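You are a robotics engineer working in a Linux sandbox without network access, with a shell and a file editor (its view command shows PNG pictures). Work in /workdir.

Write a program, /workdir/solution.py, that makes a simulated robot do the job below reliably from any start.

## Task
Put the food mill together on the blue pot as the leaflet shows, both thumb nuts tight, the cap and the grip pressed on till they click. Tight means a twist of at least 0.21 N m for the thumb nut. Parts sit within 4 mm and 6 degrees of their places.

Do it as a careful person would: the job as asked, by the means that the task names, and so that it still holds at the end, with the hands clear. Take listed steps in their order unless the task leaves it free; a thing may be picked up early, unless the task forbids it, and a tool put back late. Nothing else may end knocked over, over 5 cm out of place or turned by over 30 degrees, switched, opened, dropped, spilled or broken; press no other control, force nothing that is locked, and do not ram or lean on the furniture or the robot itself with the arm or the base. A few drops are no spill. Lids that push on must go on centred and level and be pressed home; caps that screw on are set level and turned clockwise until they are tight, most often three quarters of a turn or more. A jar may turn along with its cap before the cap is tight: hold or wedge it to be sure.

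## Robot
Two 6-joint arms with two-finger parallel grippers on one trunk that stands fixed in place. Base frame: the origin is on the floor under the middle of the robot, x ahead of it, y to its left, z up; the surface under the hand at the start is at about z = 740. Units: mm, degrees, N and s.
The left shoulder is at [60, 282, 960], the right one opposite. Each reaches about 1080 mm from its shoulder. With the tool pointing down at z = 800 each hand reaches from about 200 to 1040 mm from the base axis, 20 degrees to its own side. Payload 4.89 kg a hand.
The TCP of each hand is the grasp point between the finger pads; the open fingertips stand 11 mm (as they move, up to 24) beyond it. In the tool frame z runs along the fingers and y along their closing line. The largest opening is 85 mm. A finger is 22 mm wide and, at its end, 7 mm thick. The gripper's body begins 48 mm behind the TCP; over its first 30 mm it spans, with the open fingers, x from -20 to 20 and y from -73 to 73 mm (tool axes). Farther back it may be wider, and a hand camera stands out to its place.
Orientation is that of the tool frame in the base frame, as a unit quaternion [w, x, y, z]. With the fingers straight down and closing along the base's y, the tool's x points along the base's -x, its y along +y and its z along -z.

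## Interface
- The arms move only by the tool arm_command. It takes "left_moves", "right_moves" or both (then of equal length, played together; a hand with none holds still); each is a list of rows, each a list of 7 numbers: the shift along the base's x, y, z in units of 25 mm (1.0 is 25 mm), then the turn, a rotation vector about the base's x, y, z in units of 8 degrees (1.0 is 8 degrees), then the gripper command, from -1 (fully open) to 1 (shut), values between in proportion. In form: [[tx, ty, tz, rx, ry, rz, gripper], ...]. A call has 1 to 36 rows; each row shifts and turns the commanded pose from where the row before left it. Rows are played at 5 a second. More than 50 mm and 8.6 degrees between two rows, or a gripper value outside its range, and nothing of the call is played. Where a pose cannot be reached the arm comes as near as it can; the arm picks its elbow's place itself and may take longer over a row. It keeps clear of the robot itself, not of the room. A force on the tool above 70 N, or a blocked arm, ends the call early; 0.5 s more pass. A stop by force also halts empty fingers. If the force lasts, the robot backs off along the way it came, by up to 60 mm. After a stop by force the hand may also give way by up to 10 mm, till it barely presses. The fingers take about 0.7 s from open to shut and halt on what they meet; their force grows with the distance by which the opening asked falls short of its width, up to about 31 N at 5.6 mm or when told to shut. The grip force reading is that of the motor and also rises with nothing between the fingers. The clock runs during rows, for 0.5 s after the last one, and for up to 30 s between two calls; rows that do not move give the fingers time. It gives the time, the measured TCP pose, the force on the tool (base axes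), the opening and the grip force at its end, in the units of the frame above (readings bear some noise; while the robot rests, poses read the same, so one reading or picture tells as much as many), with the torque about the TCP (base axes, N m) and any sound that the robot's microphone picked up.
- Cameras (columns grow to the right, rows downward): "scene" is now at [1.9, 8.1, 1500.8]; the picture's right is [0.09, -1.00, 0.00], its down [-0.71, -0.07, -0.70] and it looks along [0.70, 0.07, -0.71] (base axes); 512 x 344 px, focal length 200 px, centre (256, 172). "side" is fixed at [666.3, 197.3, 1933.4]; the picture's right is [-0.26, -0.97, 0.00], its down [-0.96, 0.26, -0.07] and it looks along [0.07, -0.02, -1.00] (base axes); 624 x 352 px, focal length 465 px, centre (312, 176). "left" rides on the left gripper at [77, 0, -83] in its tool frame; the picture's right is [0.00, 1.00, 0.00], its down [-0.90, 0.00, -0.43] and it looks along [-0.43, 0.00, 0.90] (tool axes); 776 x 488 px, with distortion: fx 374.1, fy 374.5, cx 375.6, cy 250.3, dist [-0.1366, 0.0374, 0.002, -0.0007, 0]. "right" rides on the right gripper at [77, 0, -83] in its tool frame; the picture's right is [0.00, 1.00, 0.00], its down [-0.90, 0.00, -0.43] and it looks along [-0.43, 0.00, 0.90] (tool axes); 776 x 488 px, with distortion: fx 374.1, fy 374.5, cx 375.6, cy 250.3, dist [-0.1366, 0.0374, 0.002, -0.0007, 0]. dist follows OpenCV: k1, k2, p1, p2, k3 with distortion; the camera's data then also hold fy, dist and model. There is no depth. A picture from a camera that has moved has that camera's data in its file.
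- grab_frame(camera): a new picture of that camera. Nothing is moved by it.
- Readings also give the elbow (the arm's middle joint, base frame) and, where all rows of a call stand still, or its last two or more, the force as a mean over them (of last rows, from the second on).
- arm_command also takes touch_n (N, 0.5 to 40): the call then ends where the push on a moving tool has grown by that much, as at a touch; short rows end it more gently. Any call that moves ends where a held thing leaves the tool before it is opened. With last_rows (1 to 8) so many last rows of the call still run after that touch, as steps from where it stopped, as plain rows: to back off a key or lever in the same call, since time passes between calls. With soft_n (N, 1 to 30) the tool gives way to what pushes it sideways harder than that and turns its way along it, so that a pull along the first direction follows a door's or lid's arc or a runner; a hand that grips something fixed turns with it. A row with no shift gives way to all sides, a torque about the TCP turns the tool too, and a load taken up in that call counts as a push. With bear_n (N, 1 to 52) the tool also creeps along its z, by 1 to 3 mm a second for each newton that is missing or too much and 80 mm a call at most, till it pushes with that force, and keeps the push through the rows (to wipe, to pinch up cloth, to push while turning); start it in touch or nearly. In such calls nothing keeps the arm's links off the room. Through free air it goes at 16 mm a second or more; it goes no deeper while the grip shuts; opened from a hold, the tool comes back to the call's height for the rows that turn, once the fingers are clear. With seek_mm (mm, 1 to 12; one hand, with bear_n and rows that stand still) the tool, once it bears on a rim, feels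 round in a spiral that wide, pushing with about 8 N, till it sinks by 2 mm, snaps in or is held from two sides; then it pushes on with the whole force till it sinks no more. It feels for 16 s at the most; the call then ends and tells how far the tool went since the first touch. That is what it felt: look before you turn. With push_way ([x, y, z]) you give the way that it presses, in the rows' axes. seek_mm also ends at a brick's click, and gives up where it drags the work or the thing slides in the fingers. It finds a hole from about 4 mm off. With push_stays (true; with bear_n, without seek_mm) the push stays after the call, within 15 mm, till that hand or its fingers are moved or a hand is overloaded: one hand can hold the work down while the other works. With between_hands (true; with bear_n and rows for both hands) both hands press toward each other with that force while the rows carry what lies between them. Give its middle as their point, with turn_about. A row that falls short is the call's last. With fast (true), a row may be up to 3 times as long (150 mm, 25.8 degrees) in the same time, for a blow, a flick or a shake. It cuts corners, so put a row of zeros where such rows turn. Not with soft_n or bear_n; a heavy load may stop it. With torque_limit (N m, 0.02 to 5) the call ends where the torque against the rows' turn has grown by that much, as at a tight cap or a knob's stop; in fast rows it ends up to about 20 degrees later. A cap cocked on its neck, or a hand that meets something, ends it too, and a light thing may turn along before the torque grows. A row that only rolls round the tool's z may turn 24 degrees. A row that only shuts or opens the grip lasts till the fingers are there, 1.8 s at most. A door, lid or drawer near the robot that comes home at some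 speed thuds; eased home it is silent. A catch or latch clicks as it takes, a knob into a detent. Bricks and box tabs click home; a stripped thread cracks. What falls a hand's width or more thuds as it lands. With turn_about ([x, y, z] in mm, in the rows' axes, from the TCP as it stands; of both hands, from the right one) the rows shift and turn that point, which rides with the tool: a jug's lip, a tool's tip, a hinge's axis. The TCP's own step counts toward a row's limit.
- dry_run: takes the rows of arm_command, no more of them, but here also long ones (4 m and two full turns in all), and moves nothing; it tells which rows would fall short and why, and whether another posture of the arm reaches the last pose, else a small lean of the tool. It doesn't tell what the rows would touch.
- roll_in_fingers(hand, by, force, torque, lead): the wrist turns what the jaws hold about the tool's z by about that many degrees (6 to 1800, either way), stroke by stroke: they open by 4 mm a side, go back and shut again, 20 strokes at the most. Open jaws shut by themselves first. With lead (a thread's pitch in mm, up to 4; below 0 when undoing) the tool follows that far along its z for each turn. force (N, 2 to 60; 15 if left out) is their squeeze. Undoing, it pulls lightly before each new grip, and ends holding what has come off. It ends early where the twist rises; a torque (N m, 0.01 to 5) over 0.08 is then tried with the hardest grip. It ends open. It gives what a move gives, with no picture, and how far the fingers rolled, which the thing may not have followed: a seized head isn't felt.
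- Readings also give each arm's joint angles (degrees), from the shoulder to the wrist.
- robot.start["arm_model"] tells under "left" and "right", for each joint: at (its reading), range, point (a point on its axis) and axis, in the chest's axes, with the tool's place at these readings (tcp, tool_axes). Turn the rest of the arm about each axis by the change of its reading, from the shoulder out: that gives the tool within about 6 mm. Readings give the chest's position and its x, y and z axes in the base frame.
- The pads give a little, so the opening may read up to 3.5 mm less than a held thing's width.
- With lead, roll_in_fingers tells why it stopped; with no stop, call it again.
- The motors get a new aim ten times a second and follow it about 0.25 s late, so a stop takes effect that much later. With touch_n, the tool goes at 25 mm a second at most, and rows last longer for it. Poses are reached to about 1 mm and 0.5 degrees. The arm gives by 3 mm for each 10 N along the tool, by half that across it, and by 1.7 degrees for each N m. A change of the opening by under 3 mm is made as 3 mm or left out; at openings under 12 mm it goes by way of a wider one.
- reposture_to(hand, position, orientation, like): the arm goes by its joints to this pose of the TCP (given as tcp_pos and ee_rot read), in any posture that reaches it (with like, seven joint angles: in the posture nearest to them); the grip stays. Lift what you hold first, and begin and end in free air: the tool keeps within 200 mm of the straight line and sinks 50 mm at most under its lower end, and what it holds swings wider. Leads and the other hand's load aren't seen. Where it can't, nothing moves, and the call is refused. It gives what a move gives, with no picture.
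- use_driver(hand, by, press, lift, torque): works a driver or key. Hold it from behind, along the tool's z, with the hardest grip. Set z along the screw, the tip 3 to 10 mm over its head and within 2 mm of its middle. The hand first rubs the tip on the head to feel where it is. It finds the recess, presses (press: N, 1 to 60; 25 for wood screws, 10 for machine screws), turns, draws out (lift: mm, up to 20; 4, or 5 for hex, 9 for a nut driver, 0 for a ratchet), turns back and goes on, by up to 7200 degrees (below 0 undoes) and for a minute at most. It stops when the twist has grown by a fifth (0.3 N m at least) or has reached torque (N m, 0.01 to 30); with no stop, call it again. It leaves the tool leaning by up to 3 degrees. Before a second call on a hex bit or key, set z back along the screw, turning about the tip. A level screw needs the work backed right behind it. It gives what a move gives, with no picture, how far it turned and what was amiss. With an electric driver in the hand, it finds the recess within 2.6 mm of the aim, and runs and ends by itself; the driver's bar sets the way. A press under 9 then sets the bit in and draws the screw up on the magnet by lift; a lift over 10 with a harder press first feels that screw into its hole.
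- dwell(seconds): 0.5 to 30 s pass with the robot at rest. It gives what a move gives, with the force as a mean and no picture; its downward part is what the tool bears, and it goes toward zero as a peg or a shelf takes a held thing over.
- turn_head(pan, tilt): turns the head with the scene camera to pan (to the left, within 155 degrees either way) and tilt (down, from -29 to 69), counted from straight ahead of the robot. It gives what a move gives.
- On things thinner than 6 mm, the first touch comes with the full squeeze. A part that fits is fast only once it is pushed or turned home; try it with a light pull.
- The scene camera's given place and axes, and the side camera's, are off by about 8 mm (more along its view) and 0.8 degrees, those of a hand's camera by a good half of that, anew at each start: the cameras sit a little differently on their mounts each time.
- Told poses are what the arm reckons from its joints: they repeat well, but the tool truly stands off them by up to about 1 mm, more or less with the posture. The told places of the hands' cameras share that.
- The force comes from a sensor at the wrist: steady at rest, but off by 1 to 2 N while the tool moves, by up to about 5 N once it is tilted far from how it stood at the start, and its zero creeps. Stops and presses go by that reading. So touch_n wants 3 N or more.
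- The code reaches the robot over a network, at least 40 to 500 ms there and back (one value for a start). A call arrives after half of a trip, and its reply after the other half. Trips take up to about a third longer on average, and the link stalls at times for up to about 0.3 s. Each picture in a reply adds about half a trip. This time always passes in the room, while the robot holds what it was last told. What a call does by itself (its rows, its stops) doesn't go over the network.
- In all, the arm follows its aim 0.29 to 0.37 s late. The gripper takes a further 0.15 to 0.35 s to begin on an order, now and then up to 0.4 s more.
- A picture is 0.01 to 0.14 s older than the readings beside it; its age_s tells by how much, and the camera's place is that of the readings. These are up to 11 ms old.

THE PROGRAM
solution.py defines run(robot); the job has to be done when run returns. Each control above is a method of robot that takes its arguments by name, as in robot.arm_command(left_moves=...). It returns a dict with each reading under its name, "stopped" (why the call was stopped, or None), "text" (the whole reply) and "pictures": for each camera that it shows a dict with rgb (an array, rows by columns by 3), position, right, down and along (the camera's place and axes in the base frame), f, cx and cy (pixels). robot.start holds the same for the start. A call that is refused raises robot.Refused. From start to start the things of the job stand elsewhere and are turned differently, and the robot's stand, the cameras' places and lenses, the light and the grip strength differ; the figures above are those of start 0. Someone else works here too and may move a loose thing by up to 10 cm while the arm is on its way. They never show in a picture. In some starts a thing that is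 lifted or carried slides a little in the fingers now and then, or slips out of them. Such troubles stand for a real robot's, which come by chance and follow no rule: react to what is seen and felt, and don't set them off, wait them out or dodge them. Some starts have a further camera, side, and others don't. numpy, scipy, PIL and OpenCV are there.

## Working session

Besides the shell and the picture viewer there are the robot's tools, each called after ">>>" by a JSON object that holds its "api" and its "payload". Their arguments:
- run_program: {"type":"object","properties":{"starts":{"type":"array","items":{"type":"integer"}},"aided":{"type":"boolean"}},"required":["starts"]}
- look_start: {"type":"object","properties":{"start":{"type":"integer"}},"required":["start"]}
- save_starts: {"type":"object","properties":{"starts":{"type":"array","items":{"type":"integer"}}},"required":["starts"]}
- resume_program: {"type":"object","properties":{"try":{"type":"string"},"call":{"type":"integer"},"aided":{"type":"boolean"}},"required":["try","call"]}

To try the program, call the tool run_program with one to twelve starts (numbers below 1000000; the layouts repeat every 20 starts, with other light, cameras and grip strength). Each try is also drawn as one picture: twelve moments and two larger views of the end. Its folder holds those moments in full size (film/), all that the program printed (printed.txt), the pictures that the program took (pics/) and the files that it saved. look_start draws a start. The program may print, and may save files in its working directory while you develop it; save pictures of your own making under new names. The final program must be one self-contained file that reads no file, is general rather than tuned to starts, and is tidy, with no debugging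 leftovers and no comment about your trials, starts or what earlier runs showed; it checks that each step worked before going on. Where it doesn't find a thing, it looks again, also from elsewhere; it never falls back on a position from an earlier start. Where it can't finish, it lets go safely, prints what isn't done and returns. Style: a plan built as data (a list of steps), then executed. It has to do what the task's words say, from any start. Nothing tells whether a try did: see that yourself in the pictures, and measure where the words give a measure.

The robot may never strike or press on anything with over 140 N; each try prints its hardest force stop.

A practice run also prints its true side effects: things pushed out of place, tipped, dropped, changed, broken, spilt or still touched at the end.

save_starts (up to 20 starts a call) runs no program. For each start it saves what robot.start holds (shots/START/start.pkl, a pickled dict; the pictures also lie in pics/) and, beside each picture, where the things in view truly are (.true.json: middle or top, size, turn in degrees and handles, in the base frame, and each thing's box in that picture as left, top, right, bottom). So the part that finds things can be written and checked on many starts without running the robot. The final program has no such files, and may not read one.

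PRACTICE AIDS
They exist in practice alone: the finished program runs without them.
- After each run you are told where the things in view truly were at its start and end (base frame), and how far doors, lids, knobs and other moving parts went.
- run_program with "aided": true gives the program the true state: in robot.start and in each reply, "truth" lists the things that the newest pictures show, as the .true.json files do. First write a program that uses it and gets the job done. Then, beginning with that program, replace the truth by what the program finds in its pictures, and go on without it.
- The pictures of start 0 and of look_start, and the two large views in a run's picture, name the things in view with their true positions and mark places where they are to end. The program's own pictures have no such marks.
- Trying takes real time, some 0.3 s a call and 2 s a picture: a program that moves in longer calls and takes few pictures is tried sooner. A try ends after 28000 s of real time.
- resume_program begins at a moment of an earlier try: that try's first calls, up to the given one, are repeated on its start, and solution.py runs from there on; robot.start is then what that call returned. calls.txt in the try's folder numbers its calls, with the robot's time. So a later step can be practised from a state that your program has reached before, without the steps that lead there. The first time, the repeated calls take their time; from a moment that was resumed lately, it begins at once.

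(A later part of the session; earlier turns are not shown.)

```bash
cd /workdir; cat src/00_head.py src/10_geometry.py src/20_shapes.py src/80_run.py
```

```text
"""Puts the food mill together on the blue pot.

Every part has a model made of a few solids, which is fitted to the edges in the pictures of the two
hand cameras. The left hand does the assembly; parts that it can't reach, or that lie badly, are
first moved over free spots of the table. PLAN, at the end of this file, lists the steps. Each step
checks its own result and raises a Setback if that is amiss; it is then tried again.
"""

import copy
import functools
import itertools
import math
from typing import NamedTuple

import cv2
import numpy as np
from scipy import ndimage
from scipy.optimize import least_squares
from scipy.spatial import ConvexHull, cKDTree
from scipy.spatial.transform import Rotation


# ----------------------------------------------------------------------------------------------
# Poses: 4 x 4 matrices, in mm; angles are in degrees
# ----------------------------------------------------------------------------------------------

def shift(x=0.0, y=0.0, z=0.0):
    pose = np.eye(4)
    pose[:3, 3] = x, y, z
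    return pose


def turn(x=0.0, y=0.0, z=0.0):
    """The turn by a rotation vector."""
    pose = np.eye(4)
    pose[:3, :3] = cv2.Rodrigues(np.radians([x, y, z], dtype=float))[0]
    return pose


def inv(pose):
    return np.linalg.inv(pose)


def apply(pose, points):
    return np.asarray(points, float) @ pose[:3, :3].T + pose[:3, 3]


def unit(vectors):
    return vectors / (np.linalg.norm(vectors, axis=-1, keepdims=True) + 1e-12)


def wrap(angle):
    return (angle + 180.0) % 360.0 - 180.0


def heading(pose, axis=0):
    return math.degrees(math.atan2(pose[1, axis], pose[0, axis]))


def lean(pose):
    """The angle between a pose's z and the vertical."""
    return math.degrees(math.acos(np.clip(pose[2, 2], -1, 1)))


def offset(start, end):
    """The shift and the rotation vector that lead from one pose to another."""
    spin = Rotation.from_matrix(end[:3, :3] @ start[:3, :3].T).as_rotvec(degrees=True)
    return np.r_[end[:3, 3] - start[:3, 3], spin]


def nudged(pose, step):
    """The pose after a shift and a turn about its own origin; undoes offset()."""
    moved = turn(*step[3:]) @ pose
    moved[:3, 3] = pose[:3, 3] + step[:3]
    return moved


def raised(pose, height):
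    return shift(z=height) @ pose


def apart(a, b):
    """The level distance between two poses."""
    return math.hypot(*(a[:2, 3] - b[:2, 3]))


# ----------------------------------------------------------------------------------------------
# Solids. Each tells its edges as seen from an eye and which rays it blocks, and gives points
# spread over its surface.
# ----------------------------------------------------------------------------------------------

CREASE, OUTLINE = 0.4, 1.0      # how much an edge inside a silhouette counts, and one on it
SKIN = 0.4                      # a ray is not blocked by the surface that it starts from


def spaced(a, b, step):
    """From a to b, both included, in steps no longer than `step`."""
    return np.linspace(a, b, 1 + max(1, math.ceil(np.linalg.norm(np.subtract(b, a)) / step)))


def line(a, b, step):
    a, b = np.asarray(a, float), np.asarray(b, float)
    count = max(1, round(np.linalg.norm(b - a) / step))
    share = (np.arange(count)[:, None] + 0.5) / count
    return a + share * (b - a), np.tile(unit(b - a), (count, 1))


def stack(curves):
    points, tangents, weights = zip(*curves)
    weights = [np.broadcast_to(w, len(p)) for w, p in zip(weights, points)]
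    return np.vstack(points), np.vstack(tangents), np.concatenate(weights)


class Box:
    def __init__(self, xs, ys, zs, at=np.eye(4), drawn=True):
        self.low, self.high = np.array([sorted(xs), sorted(ys), sorted(zs)], float).T
        self.at, self.drawn = at, drawn

    def edges(self, eye, step):
        facing = np.array([eye < self.low, eye > self.high])
        bounds = np.array([self.low, self.high])
        curves = []
        for axis in range(3):
            u, v = (axis + 1) % 3, (axis + 2) % 3
            for i, j in ((0, 0), (0, 1), (1, 0), (1, 1)):
                ends = bounds.copy()
                ends[:, u], ends[:, v] = bounds[i, u], bounds[j, v]
                lit = int(facing[i, u]) + int(facing[j, v])
                curves.append((*line(*ends, step), (0.0, OUTLINE, CREASE)[lit]))
        return stack(curves)

    def blocks(self, starts, ways):
        ways = np.where(np.abs(ways) < 1e-9, 1e-9, ways)
        a, b = (self.low - starts) / ways, (self.high - starts) / ways
        enter, leave = np.minimum(a, b).max(1), np.maximum(a, b).min(1)
        return (leave > SKIN) & (leave > enter + 0.05)

    def surface(self, step):
        axes = [spaced(low, high, step) for low, high in zip(self.low, self.high)]
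        points = np.stack(np.meshgrid(*axes), -1).reshape(-1, 3)
        return points[((points == self.low) | (points == self.high)).any(1)]


class Lathe:
    """A turned solid. Its section is a loop of (radius, height) that runs up the outer side."""

    def __init__(self, section, at=np.eye(4), drawn=True):
        self.at, self.drawn = at, drawn
        self.a = np.array(section, float)
        self.b = np.roll(self.a, -1, 0)
        self.normals = unit((self.b - self.a)[:, ::-1] * [1, -1])

    def edges(self, eye, step):
        away, bearing = math.hypot(eye[0], eye[1]) + 1e-9, math.atan2(eye[1], eye[0])
        curves = []
        for k, ((r, z), (r2, z2)) in enumerate(zip(self.a, self.b)):
            before, after = self.normals[k - 1], self.normals[k]
            if r > 0:
                count = max(8, round(2 * math.pi * r / step))
                angle = np.arange(count) * 2 * math.pi / count
                cos, sin = np.cos(angle), np.sin(angle)
                sight = np.c_[eye[0] * cos + eye[1] * sin - r, np.full(count, eye[2] - z)]
                lit = (sight @ before > 0).astype(int) + (sight @ after > 0)
                weight = np.array([0.0, OUTLINE, CREASE * (before @ after < 0.8)])[lit]
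                curves.append((np.c_[r * cos, r * sin, np.full(count, z)],
                               np.c_[-sin, cos, np.zeros(count)], weight))
            if abs(after[0]) > 1e-3 and max(r, r2) > 0:
                cos = (r - after[1] * (eye[2] - z) / after[0]) / away
                for side in (-1, 1):
                    angle = bearing + side * math.acos(np.clip(cos, -1, 1))
                    out = np.array([math.cos(angle), math.sin(angle)])
                    seen = abs(cos) < 1 and after[0] > 0
                    curves.append((*line([*out * r, z], [*out * r2, z2], step), OUTLINE * seen))
        return stack(curves)

    def blocks(self, starts, ways):
        hit = np.zeros(len(starts), bool)
        rise = np.where(np.abs(ways[:, 2]) < 1e-9, 1e-9, ways[:, 2])
        for (r, z), (r2, z2) in zip(self.a, self.b):
            if z == z2:
                t = (z - starts[:, 2]) / rise
                radius = np.linalg.norm(starts[:, :2] + t[:, None] * ways[:, :2], axis=1)
                hit |= (t > SKIN) & (radius > min(r, r2)) & (radius < max(r, r2))
            elif max(r, r2) > 0:
                slope = (r2 - r) / (z2 - z)
                here = r + slope * (starts[:, 2] - z)
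                a = (ways[:, :2] ** 2).sum(1) - (slope * rise) ** 2 + 1e-12
                b = (starts[:, :2] * ways[:, :2]).sum(1) - here * slope * rise
                root = b * b - a * ((starts[:, :2] ** 2).sum(1) - here ** 2)
                for side in (-1, 1):
                    t = (side * np.sqrt(np.abs(root)) - b) / a
                    share = (starts[:, 2] + t * rise - z) / (z2 - z)
                    hit |= (root > 1e-6) & (t > SKIN) & (share > 0) & (share < 1)
        return hit

    def surface(self, step):
        rings = []
        for r, z in np.vstack([spaced(a, b, step)[:-1] for a, b in zip(self.a, self.b)]):
            angle = np.linspace(0, 2 * math.pi, 2 + round(2 * math.pi * r / step))[:-1]
            rings.append(np.c_[r * np.cos(angle), r * np.sin(angle), np.full(len(angle), z)])
        return np.vstack(rings)


class Blade(Lathe):
    """A spiral plate that climbs from `low` to `high` over `sweep` degrees, starting at x."""

    def __init__(self, inner, outer, low, high, sweep):
        super().__init__([(inner, 0), (outer, 0), (outer, high), (inner, high)])
        self.inner, self.outer, self.low, self.high = inner, outer, low, high
        self.sweep = math.radians(sweep)

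    def point(self, radius, angle):
        height = self.low + (self.high - self.low) * angle / self.sweep
        return np.stack([radius * np.cos(angle), radius * np.sin(angle), height], -1)

    def edges(self, eye, step):
        angle = np.linspace(0, self.sweep, round(self.outer * self.sweep / step))
        rim = self.point(self.outer, angle)
        curves = [(rim, unit(self.point(self.outer, angle + 1e-3) - rim), OUTLINE)]
        for end in (0.0, self.sweep):
            ends = self.point(self.inner, end), self.point(self.outer, end)
            curves.append((*line(*ends, step), OUTLINE))
        return stack(curves)

    def blocks(self, starts, ways):
        hit = np.zeros(len(starts), bool)
        rise = np.where(np.abs(ways[:, 2]) < 1e-9, 1e-9, ways[:, 2])
        for height in np.linspace(self.low, self.high, 12):
            t = (height - starts[:, 2]) / rise
            x, y = (starts[:, :2] + t[:, None] * ways[:, :2]).T
            angle, radius = np.arctan2(y, x) % (2 * math.pi), np.hypot(x, y)
            level = np.abs(self.point(1.0, angle)[:, 2] - height) < 1.3
            hit |= (t > 5) & level & (radius < self.outer) & (angle < self.sweep)
        return hit

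    def surface(self, step):
        return np.vstack([self.point(r, spaced(0.0, self.sweep, step / r))
                          for r in spaced(self.inner, self.outer, step)])


class Lines:
    """Straight edges that are always in sight, with no body behind them."""
    at, drawn = np.eye(4), True

    def __init__(self, ends):
        self.ends = ends

    def edges(self, eye, step):
        return stack([(*line(a, b, step), OUTLINE) for a, b in self.ends])

    def blocks(self, starts, ways):
        return np.zeros(len(starts), bool)

    def surface(self, step):
        return np.vstack([spaced(a, b, step) for a, b in self.ends])


def rod(radius, low, high, **more):
    return Lathe([(0, low), (radius, low), (radius, high), (0, high)], **more)


def tube(inner, outer, height, **more):
    return Lathe([(inner, 0), (outer, 0), (outer, height), (inner, height)], **more)


def surface(solids, step):
    return np.vstack([apply(solid.at, solid.surface(step)) for solid in solids])


def blocked(solids, pose, points, eye):
    """Which of the points do these solids, standing at `pose`, hide from the eye?"""
    hidden = np.zeros(len(points), bool)
    for solid in solids:
        back = inv(pose @ solid.at)
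        starts = apply(back, points)
        hidden |= solid.blocks(starts, unit(apply(back, eye) - starts))
    return hidden


def sunk(solids, pose, points):
    """How many of the points lie more than 2 mm deep in these solids?"""
    for way in (*np.eye(3), *-np.eye(3)):
        points = points[blocked(solids, pose, points + 2 * way, pose[:3, 3] + 1e5 * way)]
    return len(points)


# ----------------------------------------------------------------------------------------------
# The shapes of the hand and of the things. A part's origin is under its axis, at its foot.
# ----------------------------------------------------------------------------------------------

TABLE = 740.0
OPEN = 85.2
SIDES = (-1, 1)
TOLD_MOUNT = shift(76.9, 0, -83.8) @ turn(y=-25.53) @ turn(z=90)     # the camera, in the tool's frame


def tip_reach(width):
    """How far the fingertips stand beyond the TCP at an opening."""
    return math.sqrt(57.15 ** 2 - (width / 2 - 5.2) ** 2) - 32.6


def pad_outline(shank):
    """The sharp edges of the open fingers in their camera; of the outer ones, `shank` mm."""
    ends = []
    for side in SIDES:
        inner, outer = side * 43.06, side * 49.73
        ends += [((-11.07, inner, -25), (-11.07, inner, 7.5)), ((-7, inner, 11.5), (7, inner, 11.5)),
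                 ((10.3, inner + side, 9.6), (10.3, outer - side, 9.6)),
                 ((11.07, outer, 7.5), (11.07, outer, 7.5 - shank))]
    return [Lines(ends)]


def hand_solids(width):
    """What of the hand its own camera sees, a little oversize."""
    tip, half = tip_reach(width), width / 2
    solids = [Box((-30, 30), (-75, 75), (-80, -47))]
    for side in SIDES:
        for wide, near, far, back, front in ((11.7, -0.3, 8, tip - 38, tip + 1.2),
                                             (9, 7, 17, tip - 40, tip - 8),
                                             (19, -0.3, 42, -50, tip - 37)):
            solids.append(Box((-wide, wide), (side * (half + near), side * (half + far)), (back, front)))
    return solids


@functools.cache
def hand_balls(width):
    """The whole hand as balls: rows of centre and radius."""
    tip, half = tip_reach(width), width / 2
    chains = [((0, 0, -105), (0, 0, -240), 44), ((77, 0, -88), (35, 0, -150), 25),
              ((-50, 0, -135), (-50, 0, -200), 32)]
    for side in SIDES:
        pad, knuckle = side * (half + 3.7), side * (54 + 0.16 * half)
        chains += [((x, pad, tip - 4), (x, pad, tip - 36), 4.2) for x in (-7, 0, 7)]
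        chains += [((x, side * (half + 8), tip - 47), (x, side * 13, -78), 10) for x in (-10, 10)]
        chains += [((x, side * 24, -96), (x, side * 24, -116), 18) for x in (-22, 22)]
        chains += [((0, side * (half + 8), tip - 20), (0, side * (half + 11), tip - 42), 8),
                   ((0, side * (half + 22), tip - 51), (0, knuckle, -64 - 0.56 * half), 12)]
    return np.array([(*centre, radius) for a, b, radius in chains for centre in spaced(a, b, 1.2 * radius)])


def along_x(y, z):
    return shift(0, y, z) @ turn(y=90)


def along_y(x, z):
    return shift(x, 0, z) @ turn(x=-90)


SHAPES = {
    "leaflet": [Box((-210, 210), (0, 323), (-0.5, 0), at=shift(z=1.5) @ turn(x=55))],
    "pot": [
        Lathe([(0, 0), (85, 0), (88.5, 6), (89.5, 85), (86.5, 85), (86.5, 10), (85.5, 6.5), (83, 4),
               (79.5, 3), (0, 3)]),
        *[rod(4.5, -23, 23, at=along_y(122 * side, 73.2)) for side in SIDES],
        *[rod(4.5, *sorted((86 * side, 110 * side)), at=along_x(34.6 * y, 73.2))
          for side in SIDES for y in SIDES],
        *[rod(5, -8, 8, drawn=False, at=shift(118 * x, 30 * y, 73.2) @ turn(z=45 * x * y) @ turn(x=90))
          for x in SIDES for y in SIDES]],
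    "bowl": [
        Lathe([(53, 0), (63, 0), (84, 36.7), (96.2, 36.7), (96.2, 39.8), (84.2, 39.8), (99.1, 80.5),
               (95.7, 80.5), (81, 40), (60.7, 7), (60.7, 3.5), (53, 3.5)]),
        *[Box((99 * side, 123 * side), (-13.7, 13.7), (76, 80)) for side in SIDES],
        *[rod(3, 80, 101, at=shift(110 * side)) for side in SIDES],
        Box((-8, 8), (-114, -95), (64, 72), drawn=False),
        Lathe([(0, -188), (8.6, -188), (11.6, -183), (11.6, -124), (8.5, -114), (0, -114)], at=along_y(0, 68.5))],
    "disc": [Lathe([(0, 0), (59.7, 0), (59.7, 2.8), (6, 2.8), (6, 20), (4, 23), (0, 23)])],
    "sweeper": [
        Lathe([(0, 0), (17, 0), (17, 30), (14, 34.2), (4.95, 34.2), (4.95, 89), (0, 89)]),
        Box((-3.35, 3.35), (-3.35, 3.35), (89, 106)), rod(2.5, 106, 117), Blade(17, 56, 3, 25.2, 332)],
    "spring": [tube(7.4, 9.5, 28)],
    "collar": [tube(5.85, 14, 11.3)],
    "bar": [
        Box((-124, 124), (-12, 12), (0, 10)), tube(5.8, 12, 16),
        *[rod(3.87, 9.99, 10, at=shift(110 * side)) for side in SIDES]],
    "nut": [Lathe([(4, 0), (9, 0), (9, 6), (15.1, 6), (15.1, 15.7), (13.6, 17), (4, 17)])],
    "crank": [
        Box((-12, 12), (-12, 12), (0, 16)), Box((12, 81.5), (-8.4, 8.4), (0.4, 9.5)),
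        rod(4, 9.5, 36, at=shift(70)), Box((-3.86, 3.86), (-3.86, 3.86), (15.99, 16))],
    "grip": [Lathe([(4, 0), (12, 0), (12, 28), (15.6, 32.5), (15.6, 39.3), (13.1, 43.2), (0, 46),
                    (0, 26), (4, 26)])],
    "cap": [Lathe([(3.5, 0), (10.9, 0), (10.9, 14.7), (8, 17.1), (0, 19), (0, 13), (3.5, 13)])],
}


# ----------------------------------------------------------------------------------------------
# The plan
# ----------------------------------------------------------------------------------------------

PLAN = [
    ("survey",),
    ("make_room",),
    ("place", "bowl"),
    ("place", "disc"),
    ("place", "sweeper"),
    ("place", "spring"),
    ("place", "collar"),
    ("place", "bar"),
    ("place", "first nut"),
    ("tighten", "first nut"),
    ("place", "second nut"),
    ("tighten", "second nut"),
    ("true_up",),
    ("turn_straight", "sweeper"),
    ("place", "crank"),
    ("place", "grip"),
    ("press", "grip"),      # before the cap, which this push would lever off again
    ("place", "cap"),
    ("press", "cap"),
    ("true_up",),
    ("look_over",),
    ("stand_clear",),
]
TRIES = 10


def carry_out(bench, action, *parts):
    """Tries a step until it works. Returns None, or what went wrong the last time."""
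    trouble = None
    for _ in range(TRIES):
        try:
            if trouble:
                bench.recover()
            return getattr(bench, action)(*parts)
        except (Setback, bench.robot.Refused) as setback:
            trouble = str(setback)
            print(f"At {' '.join([action, *parts])}: {trouble}.")
    return trouble


def run(robot):
    bench = Bench(robot)
    for number, step in enumerate(PLAN):
        if trouble := carry_out(bench, *step):
            carry_out(bench, "recover")
            carry_out(bench, "stand_clear")
            print(f"Stopped, as {trouble}. Not done:", "; ".join(map(" ".join, PLAN[number:-1])))
            return
    print("The food mill is put together.")
```

```bash
cd /workdir; cat src/50_hand.py src/60_plan.py
```

```text
# ----------------------------------------------------------------------------------------------
# The arms
# ----------------------------------------------------------------------------------------------

DOWN = turn(y=180)
OPENINGS = (0.0, 8.8, 19.2, 29.2, 42.4, 64.4, OPEN)
GRIPPER_ORDERS = (1.0, 0.8, 0.55, 0.3, 0.0, -0.5, -1.0)
STRETCH = 806.0         # how far a wrist is taken from its shoulder at the most


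class Setback(Exception):
    """Something did not go as planned."""


def tool_at(x, y, z, yaw=0.0):
    """The tool pointing down; with no yaw its camera is on the robot's side."""
    return shift(x, y, z) @ turn(z=yaw) @ DOWN


def between(start, end, pace, pivot=np.eye(4), long_way=False):
    """Poses from one to another, in steps that fit a row. The frame `pivot`, given in the tool's,
    goes straight, and as much of the turn as can be is made about the vertical."""
    a, b = start @ pivot, end @ pivot
    _, _, z, w = Rotation.from_matrix(b[:3, :3] @ a[:3, :3].T).as_quat()
    spin = wrap(2 * math.degrees(math.atan2(z, w)))
    spin -= math.copysign(360, spin) * long_way
    rest = offset(a, turn(z=-spin) @ b)[3:]
    way = b[:3, 3] - a[:3, 3]
    angle = math.hypot(spin, np.linalg.norm(rest))
    length = np.linalg.norm(way) + math.radians(angle) * np.linalg.norm(pivot[:3, 3])
    count = max(1, math.ceil(max(length / pace, angle / 8)))
    return [nudged(nudged(a, np.r_[way, rest] * k / count), np.r_[0, 0, 0, 0, 0, spin * k / count])
            @ inv(pivot) for k in range(1, count + 1)]


def thinned(poses, pace):
    """As few of the poses after the first as keep the steps within a row."""
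    rows = [poses[0]]
    for pose, following in zip(poses[1:], poses[2:]):
        step = offset(rows[-1], following)
        if np.linalg.norm(step[:3]) > pace or np.linalg.norm(step[3:]) > 8:
            rows.append(pose)
    return [*rows[1:], poses[-1]]


def legs(pace, *corners):
    return [pose for start, end in zip(corners, corners[1:]) if np.abs(offset(start, end)).max() > 0.1
            for pose in between(start, end, pace)]


class Hand:
    """One arm: its readings, the pose that it was last told (`aim`), its camera and its load."""

    def __init__(self, robot, name):
        self.robot, self.name = robot, name
        self.side = 1 if name == "left" else -1
        self.base = np.array([60.0, 420.0 * self.side, 960.0])
        self.home = tool_at(470, 620 * self.side, 1100)
        self.mount = TOLD_MOUNT
        self.load, self.hold = None, np.eye(4)      # the thing held, and its pose in the tool's frame
        self.heard = ""
        self.snags = []     # poses at which a grasp came to nothing
        self.read(robot.start)
        self.aim, self.opening = self.pose, OPEN

    def read(self, reply):
        w, x, y, z = reply[self.name + "_ee_rot"]
        self.pose = shift(*reply[self.name + "_tcp_pos"])
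        self.pose[:3, :3] = Rotation.from_quat([x, y, z, w]).as_matrix()
        self.width = float(np.clip(reply[self.name + "_width"], 0, OPEN))
        self.stopped = reply.get("stopped") or ""
        self.heard += " ".join(line for line in reply.get("text", "").splitlines() if line.startswith("heard"))

    def wrist(self, tools):
        """For poses of the tool: the centres of the wrist's three joints, from the tool toward
        the forearm, and the angle of the last joint."""
        right, left, ahead, place = np.moveaxis(np.asarray(tools)[..., :3, :], -1, 0)
        last = place - 242.1 * ahead
        x, y, _ = np.moveaxis(last - self.base, -1, 0)
        bearing = np.arctan2(y, x) + self.side * np.arcsin(134.2 / np.maximum(np.hypot(x, y), 135.0))
        across = np.stack([-np.sin(bearing), np.cos(bearing), 0 * bearing], -1)
        link = unit(np.cross(ahead, across))
        roll = np.degrees(np.arctan2((link * left).sum(-1), -(link * right).sum(-1)))
        middle = last - 100.0 * link
        return (last, middle, middle + 134.2 * self.side * across), roll

    def stretch(self, tools):
        return np.linalg.norm(self.wrist(tools)[0][2] - self.base, axis=-1)

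    def spare(self, tools, standing=False):
        """By about how many mm the arm could go on at these poses; below 0 if it can't take them.
        The tool is kept well off the axis of the wrist's first joint, where the wrist would flip."""
        (_, middle, first), roll = self.wrist(tools)
        stretch = np.linalg.norm(first - self.base, axis=-1)
        bend = np.degrees(np.arccos(np.abs((unit(first - middle) * np.asarray(tools)[..., :3, 2]).sum(-1))))
        return np.min([STRETCH - stretch, stretch - 250 - 60 * standing, 10 * (165 - np.abs(roll)),
                       10 * (bend - 34 - 7 * standing)], 0)

    def drawn_in(self, tools):
        """The poses, each shifted toward the shoulder as far as the arm's length demands."""
        tools = np.array(tools)
        for _ in range(3):
            arm = self.wrist(tools)[0][2] - self.base
            beyond = np.maximum(np.linalg.norm(arm, axis=-1) - STRETCH + 1, 0)
            tools[..., :2, 3] -= beyond[..., None] * unit(arm[..., :2])
        return tools

    def balls(self, tools, carried):
        """For each pose: the balls `carried`, given in the tool's frame, and those of the arm."""
        tools = np.asarray(tools)
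        joints, _ = self.wrist(tools)
        forearm = [joints[2] + share * (self.base - joints[2]) for share in (0.1, 0.2, 0.3, 0.4)]
        centres = np.einsum("nij,kj->nki", tools[:, :3, :3], carried[:, :3]) + tools[:, None, :3, 3]
        centres = np.concatenate([centres, np.stack([*joints, *forearm], 1)], 1)
        return centres, np.r_[carried[:, 3], [62.0] * 3, [50.0] * 4]

    def play(self, poses, opening=None, **options):
        """Runs through the poses, a row each. Tells whether a touch that was asked for ended that."""
        self.opening = self.opening if opening is None else opening
        order = float(np.interp(self.opening, OPENINGS, GRIPPER_ORDERS))
        for first in range(0, len(poses), 36):
            path, before = [self.aim, *poses[first:first + 36]], self.pose
            rows = [[*map(float, offset(a, b) / [25, 25, 25, 8, 8, 8]), order]
                    for a, b in zip(path, path[1:])]
            self.read(self.robot.arm_command(**{self.name + "_moves": rows}, **options))
            cut_short = self.stopped or "bear_n" in options
            self.aim = nudged(self.aim, offset(before, self.pose)) if cut_short else path[-1]
            if self.load is not None and (self.width < 1.0 or "left the tool" in self.stopped):
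                load, self.load = self.load, None
                load.pose, load.lost = self.pose @ self.hold, True
                load.pose = raised(load.pose, TABLE - load.foot(load.pose))
                raise Setback(f"the {load.name} slipped out of the fingers")
            if self.stopped and not options:
                raise Setback(self.stopped)
            if self.stopped:
                return True
        return False

    def move(self, goal, pace=40.0, **options):
        return self.play(between(self.aim, goal, pace), **options)

    def feel_to(self, goal, near=10.0):
        """Moves toward a pose until the tool meets something, slowly for the last `near` mm."""
        way = offset(goal, self.aim)
        length = np.linalg.norm(way[:3])
        if length > near + 2 and self.move(nudged(goal, way * near / length), pace=5, touch_n=5):
            return True
        return self.move(goal, pace=1.5, touch_n=4)

    def set_fingers(self, opening):
        self.play([self.aim] * 3, opening)

    def look(self):
        """A picture. Later moves count from the pose that it was taken at."""
        view = View(self.robot.grab_frame(camera=self.name)["pictures"][self.name], self, self.width)
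        self.aim = view.tool
        return view


# ----------------------------------------------------------------------------------------------
# Planning grasps, ways through the air and stops on the table
# ----------------------------------------------------------------------------------------------

class Pinch(NamedTuple):
    """Where a part can be held: on both sides of a line along the z of the frame `at`."""
    low: float
    high: float
    width: float
    round: bool = True      # if not, the fingers have to close along that frame's y
    floor: float = -1e3     # the height in that frame that the fingers have to stay above
    at: np.ndarray = np.eye(4)


def by_faces(half, height):
    """A pinch on a part's top and bottom."""
    return Pinch(-half, half, height, round=False, at=shift(z=height / 2) @ turn(x=90) @ turn(y=90))


PINCHES = {
    "disc": [Pinch(8, 20, 12, floor=5.5)], "sweeper": [Pinch(62, 89, 10)], "spring": [Pinch(17, 28, 19, floor=16)],
    "collar": [Pinch(0, 11, 28)], "bar": [Pinch(0, 10, 24, round=False)], "nut": [Pinch(6, 16, 30)],
    "crank": [Pinch(0, 16, 24, round=False), Pinch(12, 36, 8, floor=12, at=shift(70))],
    "cap": [Pinch(2, 15, 22)], "grip": [Pinch(30, 40, 31)],
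}
MAKESHIFTS = {      # further pinches, for a part that has fallen awkwardly
    "spring": [Pinch(0, 28, 19), by_faces(8, 28)], "collar": [by_faces(10, 11.3)], "bar": [by_faces(10, 16)],
    "nut": [by_faces(7, 17)], "crank": [by_faces(10, 16), Pinch(0, 9, 17, round=False, at=shift(42))],
    "cap": [by_faces(4, 19)], "grip": [Pinch(2, 26, 24), by_faces(4, 46)],
}
BUILT_IN = {        # pinches in the mill: on the sweeper's square, and on the bar across from the crank
    "sweeper": [Pinch(94, 106, 6.7, round=False, floor=95)], "bar": [Pinch(0, 10, 24, round=False, at=shift(-45))],
}
RIMS = {        # a wall's radius and height where it is held, its slope, and the bearings clear of handles
    "bowl": (93.6, 70, 20, [quarter + a for quarter in range(0, 360, 90) for a in (28, 45, 62)]),
    "pot": (88, 72, 0, [half + a for half in (0, 180) for a in range(45, 136, 15)]),
}
TILTS = (0, 15, -15, 25, -25, 35, -35, 45, -45)
MARGIN = 4.0            # the least gap between a hand or its load and anything else
CLEARANCE = 22.0        # the gap that they keep on their way, where there is room for it
HOVER = shift(z=-70)    # where the tool looks from, and comes from, when it takes or leaves a thing


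class Grasp(NamedTuple):
    tool: np.ndarray    # in the thing's frame
    width: float
    strain: float       # how awkward it is, counted in degrees of tilt
    play: float = 20.0  # by how much wider the fingers are opened for it
    margin: float = MARGIN

    @property
    def opening(self):
        return self.width + self.play

    def shifted(self, step):
        return self._replace(tool=self.tool @ shift(*step))


class Carry(NamedTuple):
    hand: Hand
    grasp: Grasp
    goal: np.ndarray


def fingertips(pinch, tool, floors):
    """The shifts from `tool` with which the fingertips cover a pinch and stay above some planes,
    the best first."""
    places = np.mgrid[-10:11, 0:1, -12:21].reshape(3, -1).T
    line = apply(inv(tool), [(0, 0, z) for z in np.linspace(pinch.low, pinch.high, 12)])
    inside = np.minimum(11 - np.abs(line[:, 0] - places[:, :1]), places[:, 2:] - line[:, 2])
    cover = np.clip(inside / 4, 0, 1).mean(1) * (pinch.high - pinch.low)
    corners = [(10 * x, (pinch.width / 2 + 10) * y, 0) for x in SIDES for y in SIDES]
    cover *= (apply(tool, places[:, None] + corners) @ floors[:, :3].T + floors[:, 3] >= 0).all((1, 2))
    order = np.argsort(0.05 * np.linalg.norm(places, axis=1) - cover, kind="stable")
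    return places[order[cover[order] > 2.5]] - [0, 0, tip_reach(pinch.width)]


def pinch_choices(thing, pinch, pose, goal, tilts, slant=0.2):
    """Each way to turn the tool for a pinch so that the closing line rises by no more than `slant`
    at either pose: the grasp, and the shifts from which one has to be chosen for it."""
    now, then = pose @ pinch.at, goal @ pinch.at
    up, up_then = now[2, :3], then[2, :3]
    floors = np.array([(*up, now[2, 3] - thing.foot(pose) - 1.9), (0, 0, 1, -pinch.floor),
                       (*up_then, then[2, 3] - thing.foot(goal) - 1.9)])
    leaning = up if 10 < lean(now) < 170 else up_then
    yaws = math.degrees(math.atan2(leaning[1], leaning[0])) + np.arange(0, 360, 15) if pinch.round else (0, 180)
    body, knuckles = cKDTree(thing.cloud), hand_balls(pinch.width)[hand_balls(pinch.width)[:, 3] > 9]
    for yaw, tilt in itertools.product(yaws, tilts):
        closing = turn(z=yaw)[:3, 1]
        if max(abs(closing @ up), abs(closing @ up_then)) > slant:
            continue
        tool = shift(z=(pinch.low + pinch.high) / 2)
        tool[:3, 1], tool[:3, 2] = closing, unit(closing * (closing @ up) - up)
        tool[:3, 0] = np.cross(closing, tool[:3, 2])
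        tool = tool @ turn(y=tilt)
        tilt_then = lean(then @ tool @ DOWN)
        if tilt_then < 75 and len(shifts := fingertips(pinch, tool, floors)):
            tool = pinch.at @ tool
            if (body.query(apply(tool, knuckles[:, :3] + shifts[0]))[0] > knuckles[:, 3]).all():
                yield Grasp(tool, pinch.width, max(abs(tilt), tilt_then)), shifts


def grasps_of(thing, pose=np.eye(4), goal=np.eye(4), tilts=(0,), pinches=None):
    """The ways to hold a thing that lies as at `pose` and is to lie as at `goal`. The fingers
    close level, and the tool may tilt about their closing line."""
    if thing.kind in RIMS:
        radius, height, slope, bearings = RIMS[thing.kind]
        return [Grasp(turn(z=bearing - 90) @ shift(0, radius, height) @ turn(x=-slope) @ turn(z=flip)
                      @ DOWN @ shift(z=14 - tip_reach(4.0)), 4.0, 0)
                for bearing in bearings for flip in (0, 180)]
    choices = ([grasp.shifted(shifts[0]) for grasp, shifts in pinch_choices(thing, pinch, pose, goal, tilts)]
               for pinch in pinches or PINCHES[thing.kind])
    return next(filter(None, choices), [])


def makeshift_grasps(thing, around):
    """Every hold on a thing as it lies among the points `around`, also with the hand askew, with
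    the very tips of the fingers and with no room to spare."""
    if thing.kind in RIMS:
        yield from grasps_of(thing)
        return
    for pinch in PINCHES[thing.kind] + MAKESHIFTS.get(thing.kind, []):
        choices = pinch_choices(thing, pinch, thing.pose, thing.pose, (*TILTS, 55, -55, 65, -65), slant=0.75)
        for (grasp, shifts), (play, margin) in itertools.product(choices, ((16, 2.0), (9, 0.0))):
            balls, shifts = hand_balls(grasp.width + play), shifts[::5]
            balls = balls[balls[:, 3] < 13]
            centres = apply(thing.pose @ grasp.tool, shifts[:, None] + balls[:, :3])
            free = (around.query(centres, distance_upper_bound=16)[0] - balls[:, 3] > margin + 0.2).all(1)
            if free.any():
                best = shifts[free.argmax()]
                strain = grasp.strain + 2 * np.linalg.norm(best - shifts[0])
                yield Grasp(grasp.shifted(best).tool, grasp.width, strain, play, margin)


def righted(thing, grasp):
    """The thing on the table, as nearly upright as a hand with this grasp can hold it."""
    poses = [turn(x=roll) @ turn(y=pitch) for roll in range(-180, 180, 10) for pitch in range(-80, 81, 10)]
    pose = min((pose for pose in poses if lean(pose @ grasp.tool @ DOWN) < 66),
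               key=lambda pose: lean(pose) + 2 * thing.size * abs(pose[2, 0]) * (thing.kind in ("bar", "crank")))
    balls = hand_balls(grasp.width + 20)
    lowest = (apply(pose @ grasp.tool, balls[:, :3])[:, 2] - balls[:, 3] - 2).min()
    return raised(pose, TABLE - min(thing.foot(pose), lowest))


def load_balls(thing, hold):
    points = apply(hold, thing.cloud[::1 + len(thing.cloud) // 250])
    return np.c_[points, np.full(len(points), 2.0 + thing.size / 40)]


class Space:
    """The room that some things, each at a pose, leave to a hand."""

    def __init__(self, standing):
        points = np.vstack([(0, 0, 0), *[apply(pose, thing.cloud) for thing, pose in standing]])
        self.tree = cKDTree(points)
        bare = np.ones((500, 600), bool)
        bare[self.cells(points)] = False
        self.bare = 4.0 * ndimage.distance_transform_edt(bare)

    @staticmethod
    def cells(points):
        return tuple(np.moveaxis(np.clip((points[..., :2] + [0, 1000]) / 4, 0, [499, 599]).astype(int), -1, 0))

    def room(self, points):
        """How far, seen from above, the nearest of the points is from the things."""
        return self.bare[self.cells(points)].min(-1)

    def gaps(self, hand, tools, carried):
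        """For each pose: how near hand, load and arm come to the things, and the wrist to the table."""
        centres, radii = hand.balls(tools, carried)
        gaps = self.tree.query(centres, distance_upper_bound=120)[0] - radii
        heights = (centres[..., 2] - radii - TABLE)[:, radii > 9]
        return np.minimum(gaps.min(1), 4 * heights.min(1))

    def comfort(self, hand, tool, grasp):
        """A merit for a grasp at a pose, below 0 if the hand can't go there and leave again."""
        way = np.array([tool, *between(tool, tool @ HOVER, 18.0)])
        spare, way = hand.spare(way), hand.drawn_in(way)
        if min(*spare[:3], *hand.spare(way, standing=True)) < 0:
            return -1.0
        above = [raised(way[-1], height) for height in (30, 60, 90)]
        gap = self.gaps(hand, [*way, *above], hand_balls(grasp.opening)).min() - grasp.margin
        if gap < 0:
            return -1.0
        roll = abs(hand.wrist(tool)[1])
        snags = sum(np.abs(offset(snag, tool)).max() < 20 for snag in hand.snags)
        return 100 + 2 * min(gap, 15) + min(*spare, 25) - 0.8 * grasp.strain - 0.15 * roll - 35 * snags

    def takes(self, pose, grasps, hands):
        """The hands and grasps with which a thing at a pose can be taken, each with its merit."""
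        rated = [(self.comfort(hand, pose @ grasp.tool, grasp), hand, grasp) for hand in hands for grasp in grasps]
        return sorted((take for take in rated if take[0] > 0), key=lambda take: -take[0])

    def over(self, hand, track, carried, margin):
        """The poses of a track, lifted till they clear the things, with ramps between; or None."""
        count = np.arange(len(track))
        heights, tried = track[:, 2, 3].copy(), np.zeros(len(track))
        while heights.max() < 1160:
            track[:, 2, 3] = heights = (heights - 24.0 * np.abs(count - count[:, None])).max(1)
            poses, tight = hand.drawn_in(track), heights != tried
            tight[tight] = self.gaps(hand, poses[tight], carried) < margin
            if not tight.any():
                return poses
            heights, tried = heights + 6.0 * tight, heights
        return None

    def way(self, hand, goal, clearance):
        """A clear path of the hand to a pose, or None. A load stays as low as the things allow."""
        load, pace, pivot = hand.load, 40.0, np.eye(4)
        bare = carried = hand_balls(hand.opening if load is None else round(hand.width))
        if load is not None:
            carried, pace, pivot = np.vstack([bare, load_balls(load, hand.hold)]), 25.0, hand.hold
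        least = min(MARGIN, self.gaps(hand, [hand.aim, goal], bare).min() - 2)
        starts, ends = ((pose, hand.drawn_in(pose @ HOVER)) for pose in (hand.aim, goal))
        for end, margin, start, long_way in itertools.product(ends, (clearance, MARGIN), starts, (False, True)):
            track = np.array([start, *between(start, end, 12.0, pivot, long_way)])
            if load is None:
                track[:, 2, 3] = max(start[2, 3], end[2, 3])
            else:
                track[:, 2, 3] += [TABLE + clearance - load.foot(tool @ hand.hold) for tool in track]
                track[[0, -1], 2, 3] = np.maximum(track[[0, -1], 2, 3], (start[2, 3], end[2, 3]))
            if (track := self.over(hand, track, carried, margin)) is not None:
                path = np.array([*legs(pace / 2, hand.aim, start, track[0]), *thinned(track, pace),
                                 *legs(pace / 2, track[-1], end, goal)])
                if hand.spare(path).min() > -6 and self.gaps(hand, path, bare).min() >= least:
                    return list(path)
        return None


class Router:
    """Finds the carries that bring a thing from the table to one of its seats, by way of free
    spots. `now` is the space around it, `later` the same with the mill where it is going to be."""

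    def __init__(self, thing, hands, now, later, table, seats, height):
        self.thing, self.hands, self.now, self.later = thing, hands, now, later
        self.rests = [rest for rest in thing.rests
                      if lean(rest) < lean(thing.pose) + 5 and not 10 < lean(rest) < 80]
        self.endings = list(self.ways_to_seat(np.array(seats), height))
        self.spots = self.free_spots(table)
        able = np.zeros(len(self.spots), bool)
        for _, carry in self.endings:
            able |= carry.hand.spare(self.spots @ carry.grasp.tool @ HOVER) > 10
        self.last_spots = self.spots[able & (self.spots[:, 2, 2] > 0.99)]
        off_centre = np.linalg.norm(self.spots[:, :2, 3] - [650, 100], axis=1)
        self.first_spots = self.spots[np.argsort(off_centre, kind="stable")][::7]

    def ways_to_seat(self, seats, height):
        """For each untilted grasp of the first hand: the best seat that it serves, with a merit."""
        hand = self.hands[0]
        for grasp in grasps_of(self.thing):
            tools = np.stack([shift(z=above) @ seats @ grasp.tool for above in (10, height)], 1)
            spare = hand.spare(tools).min(1)
            merit = np.minimum(spare, 25) - 0.2 * np.abs(hand.wrist(tools[:, 0])[1])
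            for k in sorted(np.flatnonzero(spare > 0), key=lambda k: -merit[k]):
                if self.later.gaps(hand, tools[k], hand_balls(grasp.opening)).min() > MARGIN:
                    yield merit[k], Carry(hand, grasp, seats[k])
                    break

    def free_spots(self, table):
        """Poses with the thing's feet inside the sides `table`, the roomy and near ones first."""
        thing, spots = self.thing, []
        places = np.mgrid[500:1000:25, -400:800:25].reshape(2, -1).T + thing.pose[:2, 3] % 25
        for rest, yaw in itertools.product(self.rests, range(0, 360, 30)):
            pose = turn(z=yaw) @ rest
            points = apply(pose, thing.cloud)
            feet, outline = points[points[:, 2] < TABLE + 4, :2], points[::1 + len(points) // 300, :2]
            inside = -(places @ table[:, :2].T + (feet @ table[:, :2].T).max(0) + table[:, 2]).max(1)
            room = self.later.room(places[:, None] + outline)
            cost = np.linalg.norm(places - thing.pose[:2, 3], axis=1) - 4 * room.clip(0, 60) - 2 * inside.clip(0, 60)
            spots += [(cost[k], shift(*places[k]) @ pose) for k in np.flatnonzero((room > 15) & (inside > 0))]
        return np.array([pose for _, pose in sorted(spots, key=lambda spot: spot[0])]).reshape(-1, 4, 4)

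    def straight(self, pose):
        """The best single carry from a pose to a seat, or None."""
        rated = [(comfort + merit, carry) for merit, carry in self.endings if lean(pose) < 10
                 if (comfort := self.later.comfort(carry.hand, pose @ carry.grasp.tool, carry.grasp)) > 0]
        return [max(rated, key=lambda option: option[0])[1]] if rated else None

    def stops(self, pose, spots):
        """Carries from a pose, one to each of the spots that can be served."""
        takes, able = [], []
        for rest in self.rests:
            alike = np.isclose(spots[:, 2], rest[2]).all(1)
            grasps = grasps_of(self.thing, pose, rest, TILTS) if alike.any() else []
            for _, hand, grasp in self.now.takes(pose, grasps, self.hands):
                takes.append((hand, grasp))
                able.append(alike & (hand.spare(spots @ grasp.tool) > 15))
        for spot, row in zip(spots, np.transpose(able)):
            for hand, grasp in itertools.islice(itertools.compress(takes, row), 6):
                if self.now.comfort(hand, spot @ grasp.tool, grasp) > 0:
                    yield Carry(hand, grasp, spot)
                    break

    def route(self, pose, stops):
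        """The carries from a pose to a seat with so many stops, or None."""
        if stops == 0:
            return self.straight(pose)
        spots = self.last_spots if stops == 1 else self.first_spots
        for carry in itertools.islice(self.stops(pose, spots), 60):
            if rest := self.route(carry.goal, stops - 1):
                return [carry, *rest]
        return None

    def shortest(self, least_stops=0):
        counts = range(least_stops, 3) if self.endings and self.thing.on_table() else ()
        return next(filter(None, (self.route(self.thing.pose, stops) for stops in counts)), None)

    def rescue(self):
        """A carry for a thing that no route starts from, to a free spot; or None."""
        thing, rated = self.thing, []
        for merit, hand, grasp in self.now.takes(thing.pose, list(makeshift_grasps(thing, self.now.tree)), self.hands):
            tool = thing.pose @ grasp.tool
            way = [apply(pose @ inv(grasp.tool), thing.cloud) for pose in between(tool, tool @ HOVER, 5.0)[5:]]
            if self.now.tree.query(np.vstack(way))[0].min() > 3:
                pose = righted(thing, grasp)
                rated.append((merit + grasp.play - lean(pose), hand, grasp, pose))
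        spots = [spot for spot in self.first_spots if lean(spot) < 1]
        spots.sort(key=lambda spot: -min(self.later.room(apply(spot, thing.cloud)), 50))
        for _, hand, grasp, pose in sorted(rated, key=lambda option: -option[0])[:12]:
            for spot in spots[:300]:
                goal = raised(spot, -spot[2, 3]) @ pose
                if self.now.comfort(hand, goal @ grasp.tool, grasp._replace(play=20, margin=MARGIN)) > 0:
                    return Carry(hand, grasp, goal)
        return None
```

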